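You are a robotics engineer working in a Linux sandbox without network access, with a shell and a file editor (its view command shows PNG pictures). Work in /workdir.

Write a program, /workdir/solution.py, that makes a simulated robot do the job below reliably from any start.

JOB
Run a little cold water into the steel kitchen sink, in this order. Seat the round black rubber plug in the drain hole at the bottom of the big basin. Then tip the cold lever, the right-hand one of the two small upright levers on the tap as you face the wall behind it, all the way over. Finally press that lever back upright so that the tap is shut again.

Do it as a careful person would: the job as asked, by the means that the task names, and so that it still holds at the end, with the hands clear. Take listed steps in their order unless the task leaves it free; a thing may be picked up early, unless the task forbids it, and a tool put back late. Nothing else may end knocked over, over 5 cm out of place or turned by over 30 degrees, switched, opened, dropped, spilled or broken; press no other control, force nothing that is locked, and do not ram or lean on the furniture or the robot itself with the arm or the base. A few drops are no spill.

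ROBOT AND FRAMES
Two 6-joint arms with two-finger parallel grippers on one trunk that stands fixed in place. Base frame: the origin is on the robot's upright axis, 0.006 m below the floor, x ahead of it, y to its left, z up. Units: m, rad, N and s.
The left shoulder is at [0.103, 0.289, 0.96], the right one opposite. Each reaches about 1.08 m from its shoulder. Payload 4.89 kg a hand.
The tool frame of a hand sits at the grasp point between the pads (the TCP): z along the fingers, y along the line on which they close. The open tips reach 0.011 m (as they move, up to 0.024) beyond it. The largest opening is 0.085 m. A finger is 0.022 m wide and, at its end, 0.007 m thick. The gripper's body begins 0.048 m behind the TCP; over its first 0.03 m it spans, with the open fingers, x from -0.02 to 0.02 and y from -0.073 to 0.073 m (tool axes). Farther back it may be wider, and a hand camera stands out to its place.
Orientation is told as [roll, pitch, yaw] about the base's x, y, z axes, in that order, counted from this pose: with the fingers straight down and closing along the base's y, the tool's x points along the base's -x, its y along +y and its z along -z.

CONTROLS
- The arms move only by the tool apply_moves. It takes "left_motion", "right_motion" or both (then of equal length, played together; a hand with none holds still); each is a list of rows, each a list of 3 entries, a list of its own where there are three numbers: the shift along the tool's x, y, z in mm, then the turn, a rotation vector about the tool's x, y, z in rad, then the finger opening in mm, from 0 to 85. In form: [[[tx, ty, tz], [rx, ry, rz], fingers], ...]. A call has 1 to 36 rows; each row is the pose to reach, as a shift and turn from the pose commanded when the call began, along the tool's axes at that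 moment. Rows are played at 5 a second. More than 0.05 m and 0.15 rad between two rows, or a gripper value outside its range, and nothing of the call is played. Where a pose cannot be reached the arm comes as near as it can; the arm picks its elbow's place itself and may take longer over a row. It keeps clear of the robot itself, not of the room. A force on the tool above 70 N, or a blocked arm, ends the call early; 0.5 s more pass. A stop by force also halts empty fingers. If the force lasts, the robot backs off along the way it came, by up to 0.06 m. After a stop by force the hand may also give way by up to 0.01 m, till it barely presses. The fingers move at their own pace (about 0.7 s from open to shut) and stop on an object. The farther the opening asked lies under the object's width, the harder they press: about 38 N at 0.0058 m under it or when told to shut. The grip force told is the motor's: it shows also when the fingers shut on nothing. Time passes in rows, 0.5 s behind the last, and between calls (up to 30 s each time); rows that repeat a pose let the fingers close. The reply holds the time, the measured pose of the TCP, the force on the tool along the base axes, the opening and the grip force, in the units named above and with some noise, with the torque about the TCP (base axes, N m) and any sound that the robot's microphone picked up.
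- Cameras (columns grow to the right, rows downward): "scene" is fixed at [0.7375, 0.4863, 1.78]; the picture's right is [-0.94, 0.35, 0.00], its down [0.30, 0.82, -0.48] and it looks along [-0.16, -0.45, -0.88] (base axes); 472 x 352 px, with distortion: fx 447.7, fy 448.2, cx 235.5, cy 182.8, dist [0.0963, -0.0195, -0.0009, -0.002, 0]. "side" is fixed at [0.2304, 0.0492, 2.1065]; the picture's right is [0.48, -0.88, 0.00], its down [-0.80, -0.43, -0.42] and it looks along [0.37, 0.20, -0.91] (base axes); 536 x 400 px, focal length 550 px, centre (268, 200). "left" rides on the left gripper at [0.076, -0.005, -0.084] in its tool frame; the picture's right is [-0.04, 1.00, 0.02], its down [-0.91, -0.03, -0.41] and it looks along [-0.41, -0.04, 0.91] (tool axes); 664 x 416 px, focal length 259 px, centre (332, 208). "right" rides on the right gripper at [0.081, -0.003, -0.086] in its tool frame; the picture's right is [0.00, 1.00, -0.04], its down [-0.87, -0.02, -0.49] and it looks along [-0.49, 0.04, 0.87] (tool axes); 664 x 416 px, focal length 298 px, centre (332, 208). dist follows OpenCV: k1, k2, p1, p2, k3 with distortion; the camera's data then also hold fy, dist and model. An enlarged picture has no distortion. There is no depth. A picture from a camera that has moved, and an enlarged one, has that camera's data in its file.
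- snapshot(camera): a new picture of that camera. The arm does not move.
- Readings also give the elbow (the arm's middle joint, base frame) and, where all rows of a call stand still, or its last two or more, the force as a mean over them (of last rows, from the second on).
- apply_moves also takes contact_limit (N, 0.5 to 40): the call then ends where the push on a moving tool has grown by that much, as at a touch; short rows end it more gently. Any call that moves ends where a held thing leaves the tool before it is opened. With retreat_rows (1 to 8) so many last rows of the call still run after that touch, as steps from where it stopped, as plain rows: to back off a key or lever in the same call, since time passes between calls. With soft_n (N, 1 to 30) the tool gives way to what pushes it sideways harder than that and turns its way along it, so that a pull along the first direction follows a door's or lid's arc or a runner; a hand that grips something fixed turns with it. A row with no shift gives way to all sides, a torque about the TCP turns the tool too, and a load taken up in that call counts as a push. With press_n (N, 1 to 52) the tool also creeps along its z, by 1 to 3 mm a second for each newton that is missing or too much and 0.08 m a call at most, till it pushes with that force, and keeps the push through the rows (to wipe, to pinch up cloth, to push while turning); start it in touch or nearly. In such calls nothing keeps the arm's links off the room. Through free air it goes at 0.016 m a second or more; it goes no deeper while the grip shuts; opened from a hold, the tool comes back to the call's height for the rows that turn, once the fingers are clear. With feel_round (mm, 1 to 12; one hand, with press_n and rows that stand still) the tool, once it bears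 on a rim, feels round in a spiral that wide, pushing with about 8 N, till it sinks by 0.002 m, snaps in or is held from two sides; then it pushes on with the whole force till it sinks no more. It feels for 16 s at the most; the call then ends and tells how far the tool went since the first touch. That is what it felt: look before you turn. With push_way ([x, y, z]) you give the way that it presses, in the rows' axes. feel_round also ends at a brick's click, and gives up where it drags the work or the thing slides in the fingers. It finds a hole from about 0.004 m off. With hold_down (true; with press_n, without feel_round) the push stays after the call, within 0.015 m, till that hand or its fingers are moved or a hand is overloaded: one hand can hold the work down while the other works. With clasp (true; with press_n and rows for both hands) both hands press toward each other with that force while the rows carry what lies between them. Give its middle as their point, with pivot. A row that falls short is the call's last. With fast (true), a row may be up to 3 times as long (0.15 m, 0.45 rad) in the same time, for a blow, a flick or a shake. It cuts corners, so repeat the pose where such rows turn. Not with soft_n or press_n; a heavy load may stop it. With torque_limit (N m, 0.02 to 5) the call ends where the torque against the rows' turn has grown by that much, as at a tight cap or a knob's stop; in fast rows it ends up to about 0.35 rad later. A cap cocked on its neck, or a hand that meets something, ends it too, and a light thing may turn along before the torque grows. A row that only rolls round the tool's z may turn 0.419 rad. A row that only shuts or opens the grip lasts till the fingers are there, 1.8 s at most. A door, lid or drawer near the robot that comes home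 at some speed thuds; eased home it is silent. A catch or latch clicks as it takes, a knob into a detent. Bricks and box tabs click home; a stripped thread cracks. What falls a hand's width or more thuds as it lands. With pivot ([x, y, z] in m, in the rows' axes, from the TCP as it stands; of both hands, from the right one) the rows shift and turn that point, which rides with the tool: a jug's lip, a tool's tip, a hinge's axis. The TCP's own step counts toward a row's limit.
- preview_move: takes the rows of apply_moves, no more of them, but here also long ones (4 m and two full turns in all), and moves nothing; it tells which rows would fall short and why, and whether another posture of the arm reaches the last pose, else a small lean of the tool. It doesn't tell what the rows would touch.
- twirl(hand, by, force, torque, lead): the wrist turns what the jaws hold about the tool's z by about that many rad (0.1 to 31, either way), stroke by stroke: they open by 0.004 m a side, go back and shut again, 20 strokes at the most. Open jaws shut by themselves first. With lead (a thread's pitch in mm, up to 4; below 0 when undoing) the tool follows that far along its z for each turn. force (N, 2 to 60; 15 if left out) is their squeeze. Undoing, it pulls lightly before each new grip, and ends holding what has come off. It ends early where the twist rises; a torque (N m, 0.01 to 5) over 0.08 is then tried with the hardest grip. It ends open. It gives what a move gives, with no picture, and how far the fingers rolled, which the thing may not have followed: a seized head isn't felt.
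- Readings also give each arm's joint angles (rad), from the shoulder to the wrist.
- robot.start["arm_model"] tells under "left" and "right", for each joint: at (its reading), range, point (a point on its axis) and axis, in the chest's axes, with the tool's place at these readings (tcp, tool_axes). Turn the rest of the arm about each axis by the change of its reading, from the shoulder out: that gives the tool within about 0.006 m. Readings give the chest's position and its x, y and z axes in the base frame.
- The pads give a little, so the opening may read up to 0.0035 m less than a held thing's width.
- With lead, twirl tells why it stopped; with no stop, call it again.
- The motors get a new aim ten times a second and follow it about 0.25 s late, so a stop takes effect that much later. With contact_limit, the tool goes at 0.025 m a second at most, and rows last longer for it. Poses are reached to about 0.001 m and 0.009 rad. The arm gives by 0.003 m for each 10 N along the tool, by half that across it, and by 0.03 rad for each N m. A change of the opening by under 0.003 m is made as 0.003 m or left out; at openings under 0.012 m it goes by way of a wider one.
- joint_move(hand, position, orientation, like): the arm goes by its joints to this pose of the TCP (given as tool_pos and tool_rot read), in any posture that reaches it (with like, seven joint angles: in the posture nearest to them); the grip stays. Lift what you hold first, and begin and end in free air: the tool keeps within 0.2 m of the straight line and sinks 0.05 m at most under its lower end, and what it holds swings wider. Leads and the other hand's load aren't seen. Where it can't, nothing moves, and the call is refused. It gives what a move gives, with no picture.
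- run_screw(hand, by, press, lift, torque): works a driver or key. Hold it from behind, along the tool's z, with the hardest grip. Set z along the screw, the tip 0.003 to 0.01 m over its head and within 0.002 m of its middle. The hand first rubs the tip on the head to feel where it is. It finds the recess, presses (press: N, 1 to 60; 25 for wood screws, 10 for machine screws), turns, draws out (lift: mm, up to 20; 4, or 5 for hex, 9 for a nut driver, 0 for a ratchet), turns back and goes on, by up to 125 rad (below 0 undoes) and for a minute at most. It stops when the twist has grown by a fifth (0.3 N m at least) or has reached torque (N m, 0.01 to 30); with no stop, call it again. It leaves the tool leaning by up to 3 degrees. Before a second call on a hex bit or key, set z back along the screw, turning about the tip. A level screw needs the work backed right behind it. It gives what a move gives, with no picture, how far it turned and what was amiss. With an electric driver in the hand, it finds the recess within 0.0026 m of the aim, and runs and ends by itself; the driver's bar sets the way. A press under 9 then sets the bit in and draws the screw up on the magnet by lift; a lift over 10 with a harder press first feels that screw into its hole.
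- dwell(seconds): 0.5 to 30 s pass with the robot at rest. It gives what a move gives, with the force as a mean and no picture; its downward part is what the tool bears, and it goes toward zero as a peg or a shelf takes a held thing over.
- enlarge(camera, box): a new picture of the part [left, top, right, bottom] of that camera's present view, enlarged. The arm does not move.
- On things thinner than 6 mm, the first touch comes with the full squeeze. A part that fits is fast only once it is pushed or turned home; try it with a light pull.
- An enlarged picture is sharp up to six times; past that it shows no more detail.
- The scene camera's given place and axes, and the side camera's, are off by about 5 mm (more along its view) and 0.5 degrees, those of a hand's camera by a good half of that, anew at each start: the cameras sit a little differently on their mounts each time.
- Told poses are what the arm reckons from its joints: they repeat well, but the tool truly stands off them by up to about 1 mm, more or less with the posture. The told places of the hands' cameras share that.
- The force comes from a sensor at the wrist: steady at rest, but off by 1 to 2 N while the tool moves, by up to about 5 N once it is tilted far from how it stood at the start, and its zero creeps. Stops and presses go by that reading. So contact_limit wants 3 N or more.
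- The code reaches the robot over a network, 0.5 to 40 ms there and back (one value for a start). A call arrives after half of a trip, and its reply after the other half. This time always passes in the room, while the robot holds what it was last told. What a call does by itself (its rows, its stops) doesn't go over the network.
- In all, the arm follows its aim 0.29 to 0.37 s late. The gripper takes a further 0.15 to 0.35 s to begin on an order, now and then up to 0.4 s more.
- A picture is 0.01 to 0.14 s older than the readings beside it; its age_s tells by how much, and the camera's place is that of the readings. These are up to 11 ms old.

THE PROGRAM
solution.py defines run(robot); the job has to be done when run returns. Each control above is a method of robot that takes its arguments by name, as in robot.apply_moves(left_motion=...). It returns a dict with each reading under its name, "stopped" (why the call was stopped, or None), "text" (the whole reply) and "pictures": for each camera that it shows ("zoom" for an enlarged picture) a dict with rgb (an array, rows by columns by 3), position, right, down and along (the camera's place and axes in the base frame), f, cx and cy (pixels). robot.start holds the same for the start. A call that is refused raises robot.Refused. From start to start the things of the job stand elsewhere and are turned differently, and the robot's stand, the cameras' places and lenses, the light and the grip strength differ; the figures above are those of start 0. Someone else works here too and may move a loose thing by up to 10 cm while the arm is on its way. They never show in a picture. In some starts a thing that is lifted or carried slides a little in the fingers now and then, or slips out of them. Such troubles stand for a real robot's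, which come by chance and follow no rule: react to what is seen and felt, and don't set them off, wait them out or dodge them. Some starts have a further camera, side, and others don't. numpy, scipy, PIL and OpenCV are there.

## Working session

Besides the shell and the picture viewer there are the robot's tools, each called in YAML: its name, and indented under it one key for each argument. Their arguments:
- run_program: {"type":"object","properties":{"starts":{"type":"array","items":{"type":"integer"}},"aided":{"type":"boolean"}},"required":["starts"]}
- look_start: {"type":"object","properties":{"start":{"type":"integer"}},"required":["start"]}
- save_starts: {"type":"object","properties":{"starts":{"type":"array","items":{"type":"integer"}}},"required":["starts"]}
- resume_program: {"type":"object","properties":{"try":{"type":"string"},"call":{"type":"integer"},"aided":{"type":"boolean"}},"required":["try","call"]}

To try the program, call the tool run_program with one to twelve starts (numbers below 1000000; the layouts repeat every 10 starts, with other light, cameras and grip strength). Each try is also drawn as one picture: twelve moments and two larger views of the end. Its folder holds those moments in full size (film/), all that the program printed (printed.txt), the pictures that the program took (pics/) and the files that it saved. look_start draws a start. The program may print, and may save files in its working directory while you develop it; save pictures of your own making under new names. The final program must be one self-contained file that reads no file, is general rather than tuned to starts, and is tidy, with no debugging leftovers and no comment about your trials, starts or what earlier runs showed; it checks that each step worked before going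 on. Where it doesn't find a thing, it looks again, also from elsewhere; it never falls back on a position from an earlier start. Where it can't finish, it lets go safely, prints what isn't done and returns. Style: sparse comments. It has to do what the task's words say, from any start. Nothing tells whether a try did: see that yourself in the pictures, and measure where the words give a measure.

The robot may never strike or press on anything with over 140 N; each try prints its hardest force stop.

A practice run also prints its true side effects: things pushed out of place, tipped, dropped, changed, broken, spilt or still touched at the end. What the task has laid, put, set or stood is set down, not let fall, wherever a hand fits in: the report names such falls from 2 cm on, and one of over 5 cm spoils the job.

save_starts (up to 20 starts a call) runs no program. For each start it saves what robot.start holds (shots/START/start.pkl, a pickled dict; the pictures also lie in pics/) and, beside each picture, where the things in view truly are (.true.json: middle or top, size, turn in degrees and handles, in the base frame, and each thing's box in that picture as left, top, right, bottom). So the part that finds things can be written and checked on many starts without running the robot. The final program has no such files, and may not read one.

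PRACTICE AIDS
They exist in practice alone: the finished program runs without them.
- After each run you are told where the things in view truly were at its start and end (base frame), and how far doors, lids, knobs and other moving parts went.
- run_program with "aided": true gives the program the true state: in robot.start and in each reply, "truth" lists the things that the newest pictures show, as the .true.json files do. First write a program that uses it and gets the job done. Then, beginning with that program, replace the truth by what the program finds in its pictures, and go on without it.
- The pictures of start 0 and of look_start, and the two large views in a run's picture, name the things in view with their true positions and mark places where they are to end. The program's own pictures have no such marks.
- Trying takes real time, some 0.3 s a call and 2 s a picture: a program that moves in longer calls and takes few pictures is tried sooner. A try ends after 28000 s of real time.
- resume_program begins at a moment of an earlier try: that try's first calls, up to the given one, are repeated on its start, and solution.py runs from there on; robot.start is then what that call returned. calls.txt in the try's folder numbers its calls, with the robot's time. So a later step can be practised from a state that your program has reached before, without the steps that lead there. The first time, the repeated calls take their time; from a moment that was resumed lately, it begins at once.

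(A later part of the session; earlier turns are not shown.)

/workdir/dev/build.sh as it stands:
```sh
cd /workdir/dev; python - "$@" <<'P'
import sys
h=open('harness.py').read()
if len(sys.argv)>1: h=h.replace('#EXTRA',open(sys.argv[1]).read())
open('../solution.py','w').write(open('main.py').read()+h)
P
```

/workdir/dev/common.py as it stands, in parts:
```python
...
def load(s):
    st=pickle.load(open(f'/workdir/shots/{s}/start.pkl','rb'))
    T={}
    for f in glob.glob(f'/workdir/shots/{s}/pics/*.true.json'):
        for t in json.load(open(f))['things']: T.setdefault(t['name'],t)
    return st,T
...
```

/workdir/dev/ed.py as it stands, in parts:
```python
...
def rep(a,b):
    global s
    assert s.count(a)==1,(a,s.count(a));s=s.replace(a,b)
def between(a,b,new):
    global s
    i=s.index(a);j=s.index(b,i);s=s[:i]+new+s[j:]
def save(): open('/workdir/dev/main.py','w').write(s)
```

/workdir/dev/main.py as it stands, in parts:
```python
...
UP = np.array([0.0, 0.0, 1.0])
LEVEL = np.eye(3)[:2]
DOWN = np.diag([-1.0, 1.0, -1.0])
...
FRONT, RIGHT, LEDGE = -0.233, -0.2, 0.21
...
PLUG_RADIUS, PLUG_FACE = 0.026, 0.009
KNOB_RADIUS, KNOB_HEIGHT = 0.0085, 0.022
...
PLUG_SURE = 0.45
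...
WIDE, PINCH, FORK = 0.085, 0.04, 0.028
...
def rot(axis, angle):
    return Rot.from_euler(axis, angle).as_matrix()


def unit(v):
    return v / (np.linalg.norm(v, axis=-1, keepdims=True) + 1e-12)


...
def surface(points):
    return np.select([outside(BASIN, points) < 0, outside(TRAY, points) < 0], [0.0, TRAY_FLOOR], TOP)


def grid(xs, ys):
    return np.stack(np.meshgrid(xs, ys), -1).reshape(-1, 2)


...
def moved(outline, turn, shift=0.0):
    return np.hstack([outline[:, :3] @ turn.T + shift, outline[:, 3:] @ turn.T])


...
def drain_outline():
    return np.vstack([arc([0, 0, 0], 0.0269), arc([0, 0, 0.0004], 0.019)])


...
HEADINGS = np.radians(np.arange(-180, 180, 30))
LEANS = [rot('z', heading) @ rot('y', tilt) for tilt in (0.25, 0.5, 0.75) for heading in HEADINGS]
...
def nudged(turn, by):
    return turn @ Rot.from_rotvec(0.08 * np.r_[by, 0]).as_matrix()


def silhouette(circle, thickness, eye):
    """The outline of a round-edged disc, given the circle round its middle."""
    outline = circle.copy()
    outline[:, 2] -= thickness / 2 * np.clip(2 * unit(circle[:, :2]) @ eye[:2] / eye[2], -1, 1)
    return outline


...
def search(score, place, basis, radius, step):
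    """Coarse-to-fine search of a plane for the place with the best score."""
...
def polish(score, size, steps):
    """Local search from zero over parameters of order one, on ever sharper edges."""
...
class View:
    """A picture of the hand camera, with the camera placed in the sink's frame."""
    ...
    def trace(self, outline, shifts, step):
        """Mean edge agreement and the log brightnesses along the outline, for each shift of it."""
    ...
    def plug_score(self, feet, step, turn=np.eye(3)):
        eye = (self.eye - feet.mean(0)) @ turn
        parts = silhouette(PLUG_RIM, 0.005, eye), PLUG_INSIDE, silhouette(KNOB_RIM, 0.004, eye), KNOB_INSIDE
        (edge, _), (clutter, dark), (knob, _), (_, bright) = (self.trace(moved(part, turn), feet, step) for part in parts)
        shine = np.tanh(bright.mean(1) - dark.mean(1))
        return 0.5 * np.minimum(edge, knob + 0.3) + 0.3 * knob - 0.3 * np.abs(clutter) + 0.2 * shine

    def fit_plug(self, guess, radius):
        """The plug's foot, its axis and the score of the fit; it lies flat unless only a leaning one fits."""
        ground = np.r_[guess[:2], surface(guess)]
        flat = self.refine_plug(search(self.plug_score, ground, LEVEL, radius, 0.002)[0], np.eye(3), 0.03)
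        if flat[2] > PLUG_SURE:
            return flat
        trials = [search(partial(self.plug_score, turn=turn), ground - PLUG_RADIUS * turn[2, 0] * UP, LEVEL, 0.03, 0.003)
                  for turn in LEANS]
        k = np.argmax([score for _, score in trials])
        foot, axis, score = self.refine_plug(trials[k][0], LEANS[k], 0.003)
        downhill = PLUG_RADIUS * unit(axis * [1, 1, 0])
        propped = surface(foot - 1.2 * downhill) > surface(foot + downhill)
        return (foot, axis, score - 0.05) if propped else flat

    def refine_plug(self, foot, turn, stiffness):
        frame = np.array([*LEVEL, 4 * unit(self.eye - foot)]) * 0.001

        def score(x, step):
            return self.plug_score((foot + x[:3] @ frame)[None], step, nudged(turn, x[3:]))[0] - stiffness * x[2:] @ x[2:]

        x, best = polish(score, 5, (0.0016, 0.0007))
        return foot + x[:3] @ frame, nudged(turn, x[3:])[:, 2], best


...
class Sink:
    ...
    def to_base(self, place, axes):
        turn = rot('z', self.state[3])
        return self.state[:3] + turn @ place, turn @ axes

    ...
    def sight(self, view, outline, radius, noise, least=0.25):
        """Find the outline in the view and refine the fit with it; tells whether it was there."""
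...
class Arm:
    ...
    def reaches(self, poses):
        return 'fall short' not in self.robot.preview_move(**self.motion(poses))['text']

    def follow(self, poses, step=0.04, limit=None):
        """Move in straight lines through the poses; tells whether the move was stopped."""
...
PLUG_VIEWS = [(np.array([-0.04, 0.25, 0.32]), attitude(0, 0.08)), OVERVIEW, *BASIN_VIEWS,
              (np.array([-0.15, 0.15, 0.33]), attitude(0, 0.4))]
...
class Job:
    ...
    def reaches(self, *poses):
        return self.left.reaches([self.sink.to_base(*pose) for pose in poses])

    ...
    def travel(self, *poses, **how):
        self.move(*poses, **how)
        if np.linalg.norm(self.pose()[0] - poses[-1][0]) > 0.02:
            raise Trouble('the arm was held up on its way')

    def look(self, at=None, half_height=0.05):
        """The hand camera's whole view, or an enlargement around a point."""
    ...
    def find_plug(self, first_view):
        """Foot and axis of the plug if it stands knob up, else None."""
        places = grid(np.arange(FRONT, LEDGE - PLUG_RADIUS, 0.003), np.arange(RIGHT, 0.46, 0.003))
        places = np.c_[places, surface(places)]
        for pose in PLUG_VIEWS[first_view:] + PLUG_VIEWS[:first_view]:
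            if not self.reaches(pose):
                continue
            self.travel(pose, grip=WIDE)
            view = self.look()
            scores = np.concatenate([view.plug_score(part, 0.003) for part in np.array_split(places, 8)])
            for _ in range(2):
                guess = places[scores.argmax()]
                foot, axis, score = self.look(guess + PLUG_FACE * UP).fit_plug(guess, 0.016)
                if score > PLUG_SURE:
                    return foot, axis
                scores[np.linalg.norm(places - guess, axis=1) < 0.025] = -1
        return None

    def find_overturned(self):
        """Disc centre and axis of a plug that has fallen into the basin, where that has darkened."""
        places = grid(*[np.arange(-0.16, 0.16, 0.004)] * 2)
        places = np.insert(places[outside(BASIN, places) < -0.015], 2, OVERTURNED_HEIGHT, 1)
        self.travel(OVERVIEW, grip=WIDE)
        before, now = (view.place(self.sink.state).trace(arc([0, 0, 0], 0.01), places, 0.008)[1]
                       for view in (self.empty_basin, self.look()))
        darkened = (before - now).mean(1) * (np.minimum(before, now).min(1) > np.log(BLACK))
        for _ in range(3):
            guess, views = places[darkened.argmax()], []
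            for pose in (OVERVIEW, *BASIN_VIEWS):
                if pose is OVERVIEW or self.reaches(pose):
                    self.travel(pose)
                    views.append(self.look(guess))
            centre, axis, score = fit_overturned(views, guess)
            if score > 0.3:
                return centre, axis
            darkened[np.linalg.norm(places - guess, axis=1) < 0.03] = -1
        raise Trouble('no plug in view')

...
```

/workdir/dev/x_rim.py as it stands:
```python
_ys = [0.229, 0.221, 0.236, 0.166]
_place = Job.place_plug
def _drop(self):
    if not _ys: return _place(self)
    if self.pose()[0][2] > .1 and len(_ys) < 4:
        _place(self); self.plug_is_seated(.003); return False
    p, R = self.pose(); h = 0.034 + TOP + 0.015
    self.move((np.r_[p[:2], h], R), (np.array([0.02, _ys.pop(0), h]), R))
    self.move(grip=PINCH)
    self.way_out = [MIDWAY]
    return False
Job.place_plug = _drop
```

```bash
cd /workdir/dev && cat d2.py | head -20; cat ed.py; cat > d10.py <<'E'
from d2 import *
import time
np.set_printoptions(suppress=True,precision=3,linewidth=190)
places = grid(np.arange(FRONT, LEDGE - PLUG_RADIUS, 0.003), np.arange(RIGHT, 0.46, 0.003))
places = np.c_[places, surface(places)]
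for d in sorted(glob.glob('../runs/02[0-9]*')):
    try: K=pickle.load(open(d+'/keep.pkl','rb'))
    except Exception: continue
    for i,k in enumerate(K):
        if k['tag']=='find_plug' and k['pic']['f']<330 and 'sink plug' in k['T'] and 10<k['T']['sink plug']['tilt']<80:
            t=k['T']['sink plug'];st=k['state'];B=rot('z',-st[3]);c=B@(np.array(t['centre'])-st[:3])
            v=View(k['pic'],k['axes'],st)
            t0=time.process_time()
            s=np.concatenate([v.plug_score(p,0.003) for p in np.array_split(places,8)])
            t1=time.process_time()-t0
            near=np.linalg.norm(places[:,:2]-c[:2],axis=1)<0.025
            st_=s[near].max();top=s.max();rank=0
            while rank<30:
                g=places[s.argmax()]
                if np.linalg.norm(g[:2]-c[:2])<0.03: break
                s[np.linalg.norm(places-g,axis=1)<0.025]=-1;rank+=1
            print(d[8:],i,c,t['tilt'],v.eye,'rank',rank,round(st_,2),round(top,2),round(t1,1))
E
python d10.py
```

```text
import main as m,pickle,glob,sys
from main import *
np.set_printoptions(suppress=True,precision=1,linewidth=190)
def runs(pat):
    for d in sorted(sum([glob.glob('../runs/'+p) for p in pat],[])):
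        try: K=pickle.load(open(d+'/keep.pkl','rb'))
        except Exception: continue
        T=K[-1]['T']
        if not T: continue
        hole=np.array(T['kitchen plug hole']['top']);piv=np.array(T['cold tap lever']['pivot'])
        st=np.r_[hole,np.arctan2(*(piv-hole)[[1,0]])-np.arctan2(.153,.2299),np.zeros(6)]
        for k in K:
            v=k['v']=View(k['pic'],k['axes'],st);c=np.array([332,208])
            if k['tag']=='survey': k['tag']='over' if v.f<400 else 'drain' if np.linalg.norm(v.project(np.zeros(3))-c)<150 else 'tap'
        yield d[8:],K,st
def fit3(v,O,rad):
    sh,_=search(lambda s,st:v.trace(O,s,st)[0],np.zeros(3),v.axes.T[:2],rad,.0015)
    fr=np.array([*v.axes.T[:2]*.001,(O[:,:3].mean(0)+sh-v.eye)*.02]);x=np.zeros(3)
    for step in(.0012,.0005):
        r=minimize(lambda x:-v.trace(O,(sh+x@fr)[None],step)[0][0],x,method='Nelder-Mead',options=dict(initial_simplex=x+.6*np.eye(4,3),xatol=.02,fatol=.001));x=r.x
s=open('/workdir/dev/main.py').read()
def rep(a,b):
    global s
    assert s.count(a)==1,(a,s.count(a));s=s.replace(a,b)
def between(a,b,new):
    global s
    i=s.index(a);j=s.index(b,i);s=s[:i]+new+s[j:]
def save(): open('/workdir/dev/main.py','w').write(s)
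025_start71 10 [0.019 0.224 0.159] 34 [-0.168  0.117  0.447] rank 0 0.33 0.33 0.3
025_start71 32 [0.02  0.229 0.156] 25 [-0.168  0.117  0.446] rank 0 0.4 0.4 0.3
025_start74 14 [0.022 0.225 0.158] 31 [-0.078  0.077  0.322] rank 4 0.24 0.4 0.3
025_start74 17 [0.022 0.225 0.158] 31 [-0.118 -0.075  0.322] rank 30 0.0 0.24 0.3
025_start74 20 [0.022 0.225 0.158] 31 [-0.254  0.147  0.375] rank 0 0.3 0.3 0.3
025_start74 24 [0.022 0.225 0.158] 31 [-0.119 -0.074  0.321] rank 30 0.0 0.24 0.3
025_start74 27 [0.022 0.225 0.158] 31 [-0.254  0.146  0.374] rank 1 0.29 0.31 0.3
025_start74 32 [0.022 0.225 0.158] 31 [-0.251  0.146  0.376] rank 1 0.3 0.31 0.3
025_start74 37 [0.022 0.225 0.158] 31 [-0.124  0.248  0.397] rank 1 0.26 0.27 0.3
025_start74 42 [0.022 0.225 0.158] 31 [-0.166  0.118  0.445] rank 25 0.19 0.34 0.3
025_start74 45 [0.022 0.225 0.158] 31 [-0.078  0.077  0.323] rank 3 0.25 0.4 0.3
025_start74 48 [0.022 0.225 0.158] 31 [-0.118 -0.073  0.324] rank 30 0.0 0.25 0.3
025_start74 51 [0.022 0.225 0.158] 31 [-0.252  0.149  0.376] rank 1 0.29 0.31 0.3
025_start74 56 [0.022 0.225 0.158] 31 [-0.077  0.077  0.323] rank 4 0.24 0.4 0.3
025_start74 59 [0.022 0.225 0.158] 31 [-0.117 -0.074  0.324] rank 30 0.0 0.25 0.3
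025_start74 62 [0.022 0.225 0.158] 31 [-0.252  0.147  0.377] rank 8 0.23 0.29 0.3
025_start74 65 [0.022 0.225 0.158] 31 [-0.123  0.248  0.396] rank 3 0.23 0.28 0.3
025_start74 68 [0.022 0.225 0.158] 31 [-0.165  0.118  0.444] rank 24 0.18 0.35 0.3
```

```bash
cd /workdir/dev && cp main.py main_v2.py && python - <<'E'
from ed import *
rep('''def silhouette(circle, thickness, eye):''','''def propped(feet, axis):
    """Whether a plug that leans this way has an edge to rest on."""
    downhill = PLUG_RADIUS * unit(axis * [1, 1, 0])
    return surface(feet - 1.2 * downhill) > surface(feet + downhill)


def resting(places, turn):
    """The plug's foot over these places, with its low side on the ground."""
    axis = turn[:, 2]
    height = surface(places + PLUG_RADIUS * unit(axis[:2])) + PLUG_RADIUS * np.linalg.norm(axis[:2])
    return np.concatenate([places, height[..., None]], -1)


def silhouette(circle, thickness, eye):''')
between('''    def fit_plug(self, guess, radius):''','''    def refine_plug(''','''    def plug_guesses(self):
        """The two likeliest places for a plug lying flat, then the likeliest for a leaning one."""
        places = grid(np.arange(FRONT, LEDGE - PLUG_RADIUS, 0.003), np.arange(RIGHT, 0.46, 0.003))
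        for turns, count in (([np.eye(3)], 2), ([rot('z', heading) @ rot('y', 0.45) for heading in HEADINGS], 1)):
            feet, scores = [], []
            for turn in turns:
                spots = resting(places, turn)
                for part in np.array_split(spots[propped(spots, turn[:, 2]) | (turn[2, 2] == 1)], 8):
                    feet.append(part)
                    scores.append(self.plug_score(part, 0.003, turn))
            feet, scores = np.concatenate(feet), np.concatenate(scores)
            for _ in range(count):
                guess = feet[scores.argmax()]
                yield guess
                scores[np.linalg.norm(feet - guess, axis=1) < 0.025] = -1

    def fit_plug(self, guess, radius):
        """The plug's foot, its axis and the score of the fit; it lies flat unless only a leaning one fits."""
        ground = resting(guess[:2], np.eye(3))
        flat = self.refine_plug(search(self.plug_score, ground, LEVEL, radius, 0.002)[0], np.eye(3), 0.03)
        if flat[2] > PLUG_SURE:
            return flat
        trials = [search(partial(self.plug_score, turn=turn), resting(guess[:2], turn), LEVEL, 0.03, 0.003)
                  for turn in LEANS]
        k = np.argmax([score for _, score in trials])
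        foot, axis, score = self.refine_plug(trials[k][0], LEANS[k], 0.003)
        return (foot, axis, score - 0.05) if propped(foot, axis) else flat

''')
between('''        places = grid(np.arange(FRONT, LEDGE - PLUG_RADIUS, 0.003), np.arange(RIGHT, 0.46, 0.003))
        places = np.c_[places, surface(places)]''','''    def find_overturned''','''        for pose in PLUG_VIEWS[first_view:] + PLUG_VIEWS[:first_view]:
            if not self.reaches(pose):
                continue
            self.travel(pose, grip=WIDE)
            for guess in self.look().plug_guesses():
                foot, axis, score = self.look(guess + PLUG_FACE * UP).fit_plug(guess, 0.016)
                if score > PLUG_SURE:
                    return foot, axis
        return None

''')
save()
E
cat > d10.py <<'E'
from d2 import *
import time
np.set_printoptions(suppress=True,precision=3,linewidth=190)
for d in sorted(glob.glob('../runs/0[12][0-9]*')):
    try: K=pickle.load(open(d+'/keep.pkl','rb'))
    except Exception: continue
    for i,k in enumerate(K):
        if 'state' not in k or not k['T'] or 'sink plug' not in k['T'] or not 10<k['T']['sink plug'].get('tilt',0)<80: continue
        t=k['T']['sink plug'];st=k['state'];B=rot('z',-st[3]);c=B@(np.array(t['centre'])-st[:3]);knob=B@(np.array(t['handles'][0])-st[:3])
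        v=View(k['pic'],k['axes'],st)
        if k['tag']=='find_plug' and k['pic']['f']<330:
            t0=time.process_time();G=list(v.plug_guesses())
            print(d[8:],i,c,t['tilt'],v.eye,[round(1000*np.linalg.norm((g-c)[:2])) for g in G],round(time.process_time()-t0,1))
        elif k['tag']=='pick_plug':
            ax=unit(knob-c);g=c-.011*ax
            for dy in(-.003,.003):
                p,a,s=v.fit_plug(g+[0,dy,0],.04);print('   hover',d[8:],i,p,a,round(s,2),1000*(p+KNOB_HEIGHT*a-knob))
E
python d10.py
```

```text
018_start36 94 [0.011 0.127 0.027] 42 [-0.26   0.146  0.373] [10, 172, 6] 0.8
018_start36 97 [0.011 0.127 0.027] 42 [-0.121  0.245  0.39 ] [172, 221, 148] 0.8
018_start36 100 [0.011 0.127 0.027] 42 [-0.172  0.114  0.444] [168, 8, 3] 0.8
018_start36 103 [0.011 0.127 0.027] 42 [-0.084  0.075  0.324] [166, 4, 6] 0.9
025_start71 10 [0.019 0.224 0.159] 34 [-0.168  0.117  0.447] [12, 232, 5] 0.8
   hover 025_start71 12 [0.019 0.219 0.148] [0.02  0.495 0.869] 0.59 [0.152 1.255 0.952]
   hover 025_start71 12 [0.019 0.219 0.148] [0.02  0.495 0.869] 0.59 [0.152 1.255 0.952]
   hover 025_start71 13 [0.02  0.221 0.15 ] [-0.041  0.486  0.873] 0.52 [-0.285  3.844  3.97 ]
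   hover 025_start71 13 [0.02  0.221 0.15 ] [-0.041  0.486  0.873] 0.52 [-0.285  3.844  3.97 ]
025_start71 32 [0.02  0.229 0.156] 25 [-0.168  0.117  0.446] [8, 231, 6] 0.8
   hover 025_start71 34 [0.022 0.227 0.134] [-0.015  0.007  1.   ] 0.51 [ 1.141 -5.858 -7.266]
   hover 025_start71 34 [0.022 0.227 0.134] [-0.015  0.007  1.   ] 0.51 [ 1.141 -5.858 -7.266]
   hover 025_start71 35 [0.02  0.225 0.145] [0.015 0.413 0.911] 0.57 [0.222 0.363 1.554]
   hover 025_start71 35 [0.02  0.225 0.145] [0.015 0.413 0.911] 0.57 [0.222 0.363 1.554]
   hover 025_start71 36 [0.019 0.227 0.148] [0.019 0.394 0.919] 0.57 [-0.696  2.454  4.05 ]
   hover 025_start71 36 [0.019 0.227 0.148] [0.019 0.394 0.919] 0.57 [-0.696  2.454  4.05 ]
025_start74 14 [0.022 0.225 0.158] 31 [-0.078  0.077  0.322] [91, 115, 6] 0.9
025_start74 17 [0.022 0.225 0.158] 31 [-0.118 -0.075  0.322] [438, 196, 206] 0.8
025_start74 20 [0.022 0.225 0.158] 31 [-0.254  0.147  0.375] [14, 84, 5] 0.8
   hover 025_start74 22 [0.022 0.216 0.145] [0.015 0.498 0.867] 0.58 [-0.174 -2.647 -1.274]
   hover 025_start74 22 [0.022 0.216 0.145] [0.015 0.498 0.867] 0.58 [-0.174 -2.647 -1.274]
   hover 025_start74 23 [0.022 0.219 0.148] [0.032 0.529 0.848] 0.51 [0.3   0.297 0.643]
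   hover 025_start74 23 [0.022 0.219 0.148] [0.032 0.529 0.848] 0.51 [0.3   0.297 0.643]
025_start74 24 [0.022 0.225 0.158] 31 [-0.119 -0.074  0.321] [421, 196, 203] 0.9
025_start74 27 [0.022 0.225 0.158] 31 [-0.254  0.146  0.374] [87, 17, 5] 0.8
   hover 025_start74 30 [0.022 0.216 0.145] [-0.003  0.516  0.857] 0.53 [-0.829 -2.393 -1.859]
   hover 025_start74 30 [0.022 0.216 0.145] [-0.003  0.516  0.857] 0.53 [-0.829 -2.393 -1.859]
   hover 025_start74 31 [0.022 0.219 0.148] [0.017 0.526 0.85 ] 0.53 [0.274 0.59  1.101]
   hover 025_start74 31 [0.022 0.219 0.148] [0.017 0.526 0.85 ] 0.53 [0.274 0.59  1.101]
025_start74 32 [0.022 0.225 0.158] 31 [-0.251  0.146  0.376] [87, 14, 5] 0.8
   hover 025_start74 35 [0.022 0.216 0.146] [0.06  0.491 0.869] 0.59 [ 0.586 -2.73  -0.942]
   hover 025_start74 35 [0.022 0.216 0.146] [0.06  0.491 0.869] 0.59 [ 0.586 -2.73  -0.942]
   hover 025_start74 36 [0.022 0.215 0.145] [0.055 0.548 0.835] 0.48 [ 1.181 -3.246 -2.628]
   hover 025_start74 36 [0.022 0.215 0.145] [0.055 0.548 0.835] 0.48 [ 1.181 -3.246 -2.628]
025_start74 37 [0.022 0.225 0.158] 31 [-0.124  0.248  0.397] [96, 9, 5] 0.8
   hover 025_start74 40 [0.021 0.217 0.146] [0.057 0.491 0.869] 0.58 [ 0.368 -2.282 -0.634]
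   hover 025_start74 40 [0.021 0.217 0.146] [0.057 0.491 0.869] 0.58 [ 0.368 -2.282 -0.634]
   hover 025_start74 41 [0.022 0.218 0.147] [0.033 0.555 0.831] 0.48 [-0.046  0.201 -0.318]
   hover 025_start74 41 [0.022 0.218 0.147] [0.033 0.555 0.831] 0.48 [-0.046  0.201 -0.318]
025_start74 42 [0.022 0.225 0.158] 31 [-0.166  0.118  0.445] [95, 208, 5] 0.8
025_start74 45 [0.022 0.225 0.158] 31 [-0.078  0.077  0.323] [91, 115, 6] 0.9
025_start74 48 [0.022 0.225 0.158] 31 [-0.118 -0.073  0.324] [421, 196, 151] 0.9
025_start74 51 [0.022 0.225 0.158] 31 [-0.252  0.149  0.376] [94, 16, 5] 0.8
   hover 025_start74 54 [0.022 0.216 0.145] [0.017 0.496 0.868] 0.56 [-0.187 -2.5   -1.21 ]
   hover 025_start74 54 [0.022 0.216 0.145] [0.017 0.496 0.868] 0.56 [-0.187 -2.5   -1.21 ]
   hover 025_start74 55 [0.022 0.218 0.147] [0.027 0.532 0.846] 0.48 [-0.013 -0.098  0.147]
   hover 025_start74 55 [0.022 0.218 0.147] [0.027 0.532 0.846] 0.48 [-0.013 -0.098  0.147]
025_start74 56 [0.022 0.225 0.158] 31 [-0.077  0.077  0.323] [91, 383, 6] 0.9
025_start74 59 [0.022 0.225 0.158] 31 [-0.117 -0.074  0.324] [421, 203, 201] 0.8
025_start74 62 [0.022 0.225 0.158] 31 [-0.252  0.147  0.377] [94, 343, 8] 0.8
025_start74 65 [0.022 0.225 0.158] 31 [-0.123  0.248  0.396] [95, 173, 5] 0.8
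025_start74 68 [0.022 0.225 0.158] 31 [-0.165  0.118  0.444] [95, 226, 5] 0.8
```

```bash
cd /workdir/dev && time python d8.py | cut -c1-130 | awk '/^leaning/{l=1;print;next} /^overturned/{l=0} {if(!l)print}'; cd .. && sh dev/build.sh x_rim.py
```

```text
true upright 420
019_start79 7 find_plug True 0 0.15 2 38.7 [-0.04  0.27  0.13] 0.5
013_start2 10 pick_plug True 0 0.19 3 43.7 [-0.07  0.24  0.14] 0.5
015_start30 9 pick_plug True 0 0.19 1 49.5 [-0.09  0.24  0.13] 0.5
017_start35 15 pick_plug True 0 0.41 4 1.6 [ 0.01 -0.1  -0.  ] 0.5
022_start89 25 pick_plug True 0 0.44 3 3.0 [ 0.01 -0.09 -0.  ] 0.5
014_start35 7 find_plug True 0 0.46 2 2.2 [0.09 0.25 0.14] 0.2
leaning
overturned 167
017_start44 103 find_plug True 135 0.34 1 23.3 [ 0.   -0.01 -0.  ] 0.5
020_start89 151 find_plug True 180 0.34 3 25.5 [ 0.01 -0.02  0.  ] 0.5
022_start97 53 find_plug True 135 0.32 4 29.7 [-0. -0. -0.] 0.6
020_start89 83 find_plug True 135 0.31 4 23.3 [-0. -0.  0.] 0.5
022_start97 58 find_plug True 135 0.3 1 22.2 [-0.01 -0.01  0.  ] 0.5
018_start36 30 find_plug True 180 0.29 6 23.9 [ 0.02  0.11 -0.  ] 0.5
020_start89 39 find_plug True 162 0.29 2 24.1 [ 0.08  0.08 -0.  ] 0.5
022_start46 133 find_overturned True 135 0.26 3 16.1 [-0.02  0.01  0.  ] 0.5
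018_start36 84 find_overturned True 135 0.25 3 14.7 [ 0.   -0.01  0.  ] 0.5
020_start89 53 find_overturned True 162 0.25 1 17.5 [0.07 0.08 0.  ] 0.5
false 532
013_start2 9 pick_plug False 0 0.67 3 22.2 [-0.06  0.25  0.13] 0.1
014_start30 28 find_plug False 135 0.44 3 464.9 [0.21 0.2  0.15] 0.4
018_start65 39 find_plug False 162 0.35 2 324.6 [0.11 0.27 0.13] 0.5
020_start82 60 find_plug False 135 0.35 2 319.0 [0.1  0.27 0.13] 0.5
022_start97 26 find_plug False 135 0.35 0 345.5 [ 0.18 -0.15  0.15] 0.6
025_start74 78 find_overturned False 31 0.35 3 270.5 [-0.  0.  0.] 0.5
018_start36 48 find_plug False 180 0.34 2 335.7 [0.1  0.27 0.14] 0.5
018_start36 63 find_plug False 180 0.34 2 337.6 [0.1  0.27 0.13] 0.5
018_start36 75 find_plug False 135 0.34 1 332.4 [0.1  0.27 0.13] 0.5
018_start36 101 find_plug False 42 0.34 2 214.9 [0.1  0.27 0.13] 0.5
real	4m8.833s
user	7m21.401s
sys	0m8.892s
```

run_program:
  starts: [74]
  aided: true

```text
start 74: the program ran to its end; ended at 327 s after 291 calls; force stops 0; side effects: none; picture: runs/026_start74/film.png
truly, at the start (base frame, m): sink plug middle [0.691, 0.248, 0.898], turned 54.0 degrees; kitchen plug hole top [0.608, -0.007, 0.751], turned -94.0 degrees; cold tap lever middle [0.845, 0.096, 0.961], turned to 0.0 degrees (shut 0.0, open 75.0); kitchen tap spout middle [0.805, 0.089, 1.131], turned to 0.0 degrees (shut -35.0, open 20.0); hot tap lever middle [0.85, 0.161, 0.961], turned to 0.0 degrees (shut 0.0, open 75.0); dish brush middle [0.809, -0.184, 1.032], turned -133.0 degrees; microwave door middle [0.571, -0.479, 1.304], turned to 0.0 degrees (shut 0.0, open 96.0)
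truly, at the end (base frame, m): sink plug middle [0.608, -0.007, 0.763], turned -12.0 degrees; kitchen plug hole top [0.608, -0.007, 0.751], turned -94.0 degrees; cold tap lever middle [0.845, 0.096, 0.961], turned to -0.0 degrees (shut 0.0, open 75.0); kitchen tap spout middle [0.805, 0.089, 1.131], turned to -0.0 degrees (shut -35.0, open 20.0); hot tap lever middle [0.85, 0.161, 0.961], turned to 0.0 degrees (shut 0.0, open 75.0); microwave door middle [0.571, -0.479, 1.304], turned to 0.0 degrees (shut 0.0, open 96.0); dish brush middle [0.809, -0.184, 1.032], turned -133.0 degrees; sponge middle [0.872, -0.083, 0.928]; dish cloth middle [0.922, 0.115, 0.914], its own corners [[0.856, 0.204, 0.907], [0.858, 0.03, 0.904], [0.967, 0.023, 0.922], [0.977, 0.203, 0.922]], 55% lying open
truly, parts that move: cold tap lever turns from 0 (shut) to 75 (open) degrees: 0 at the start, 0 to 75 on the way, -0 at the end; kitchen tap spout turns from -35 (shut) to 20 (open) degrees: 0 at the start, 0 to 0 on the way, -0 at the end; hot tap lever turns from 0 (shut) to 75 (open) degrees: 0 at the start, 0 to 0 on the way, 0 at the end; microwave door turns from 0 (shut) to 96 (open) degrees: 0 at the start, 0 to 0 on the way, 0 at the end; sink cupboard door turns from 0 (shut) to 105 (open) degrees: 0 at the start, 0 to 0 on the way, 0 at the end
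```

```bash
cd /workdir/dev && awk 'length>120{print FILENAME":"FNR": "length": "$0}' main.py; python -m pyflakes main.py 2>&1 | head
```

```text
main.py:232: 122:         (edge, _), (clutter, dark), (knob, _), (_, bright) = (self.trace(moved(part, turn), feet, step) for part in parts)
main.py:268: 122:             return self.plug_score((foot + x[:3] @ frame)[None], step, nudged(turn, x[3:]))[0] - stiffness * x[2:] @ x[2:]
main.py:323: 121:         x, score = polish(lambda x, step: view.trace(outline, (shift + x @ frame)[None], step)[0][0], 3, (0.0012, noise))
main.py:548: 121:         self.right.follow([(self.sink.to_base([min(x, -0.28), side, 0.5], DOWN)[0], DOWN) for side in (y, min(y, -0.3))])
main.py:562: 123:                 seen += self.sink.sight(self.look(np.zeros(3)), drain_outline(), 0.012 if seen > 1 else 0.024, 0.0005, 0.3)
python3.13: No module named pyflakes
```

```bash
cd /workdir/dev && python - <<'E'
from ed import *
rep('''        (edge, _), (clutter, dark), (knob, _), (_, bright) = (self.trace(moved(part, turn), feet, step) for part in parts)
''','''        traces = [self.trace(moved(part, turn), feet, step) for part in parts]
        (edge, _), (clutter, dark), (knob, _), (_, bright) = traces
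''')
rep('''            return self.plug_score((foot + x[:3] @ frame)[None], step, nudged(turn, x[3:]))[0] - stiffness * x[2:] @ x[2:]
''','''            feet = (foot + x[:3] @ frame)[None]
            return self.plug_score(feet, step, nudged(turn, x[3:]))[0] - stiffness * x[2:] @ x[2:]
''')
rep('''        x, score = polish(lambda x, step: view.trace(outline, (shift + x @ frame)[None], step)[0][0], 3, (0.0012, noise))
''','''        x, score = polish(lambda x, step: view.trace(outline, (shift + x @ frame)[None], step)[0][0],
                          3, (0.0012, noise))
''')
rep('''        self.right.follow([(self.sink.to_base([min(x, -0.28), side, 0.5], DOWN)[0], DOWN) for side in (y, min(y, -0.3))])
''','''        self.right.follow([(self.sink.to_base([min(x, -0.28), side, 0.5], DOWN)[0], DOWN)
                           for side in (y, min(y, -0.3))])
''')
rep('''                seen += self.sink.sight(self.look(np.zeros(3)), drain_outline(), 0.012 if seen > 1 else 0.024, 0.0005, 0.3)
''','''                view = self.look(np.zeros(3))
                seen += self.sink.sight(view, drain_outline(), 0.012 if seen > 1 else 0.024, 0.0005, 0.3)
''')
save()
E
python -c "import main" && cp main.py ../solution.py && grep -nE "open\(|truth|print" ../solution.py
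```

```text
796:        print(f"Not done: {', '.join(job.to_do)} ({trouble}).")
```

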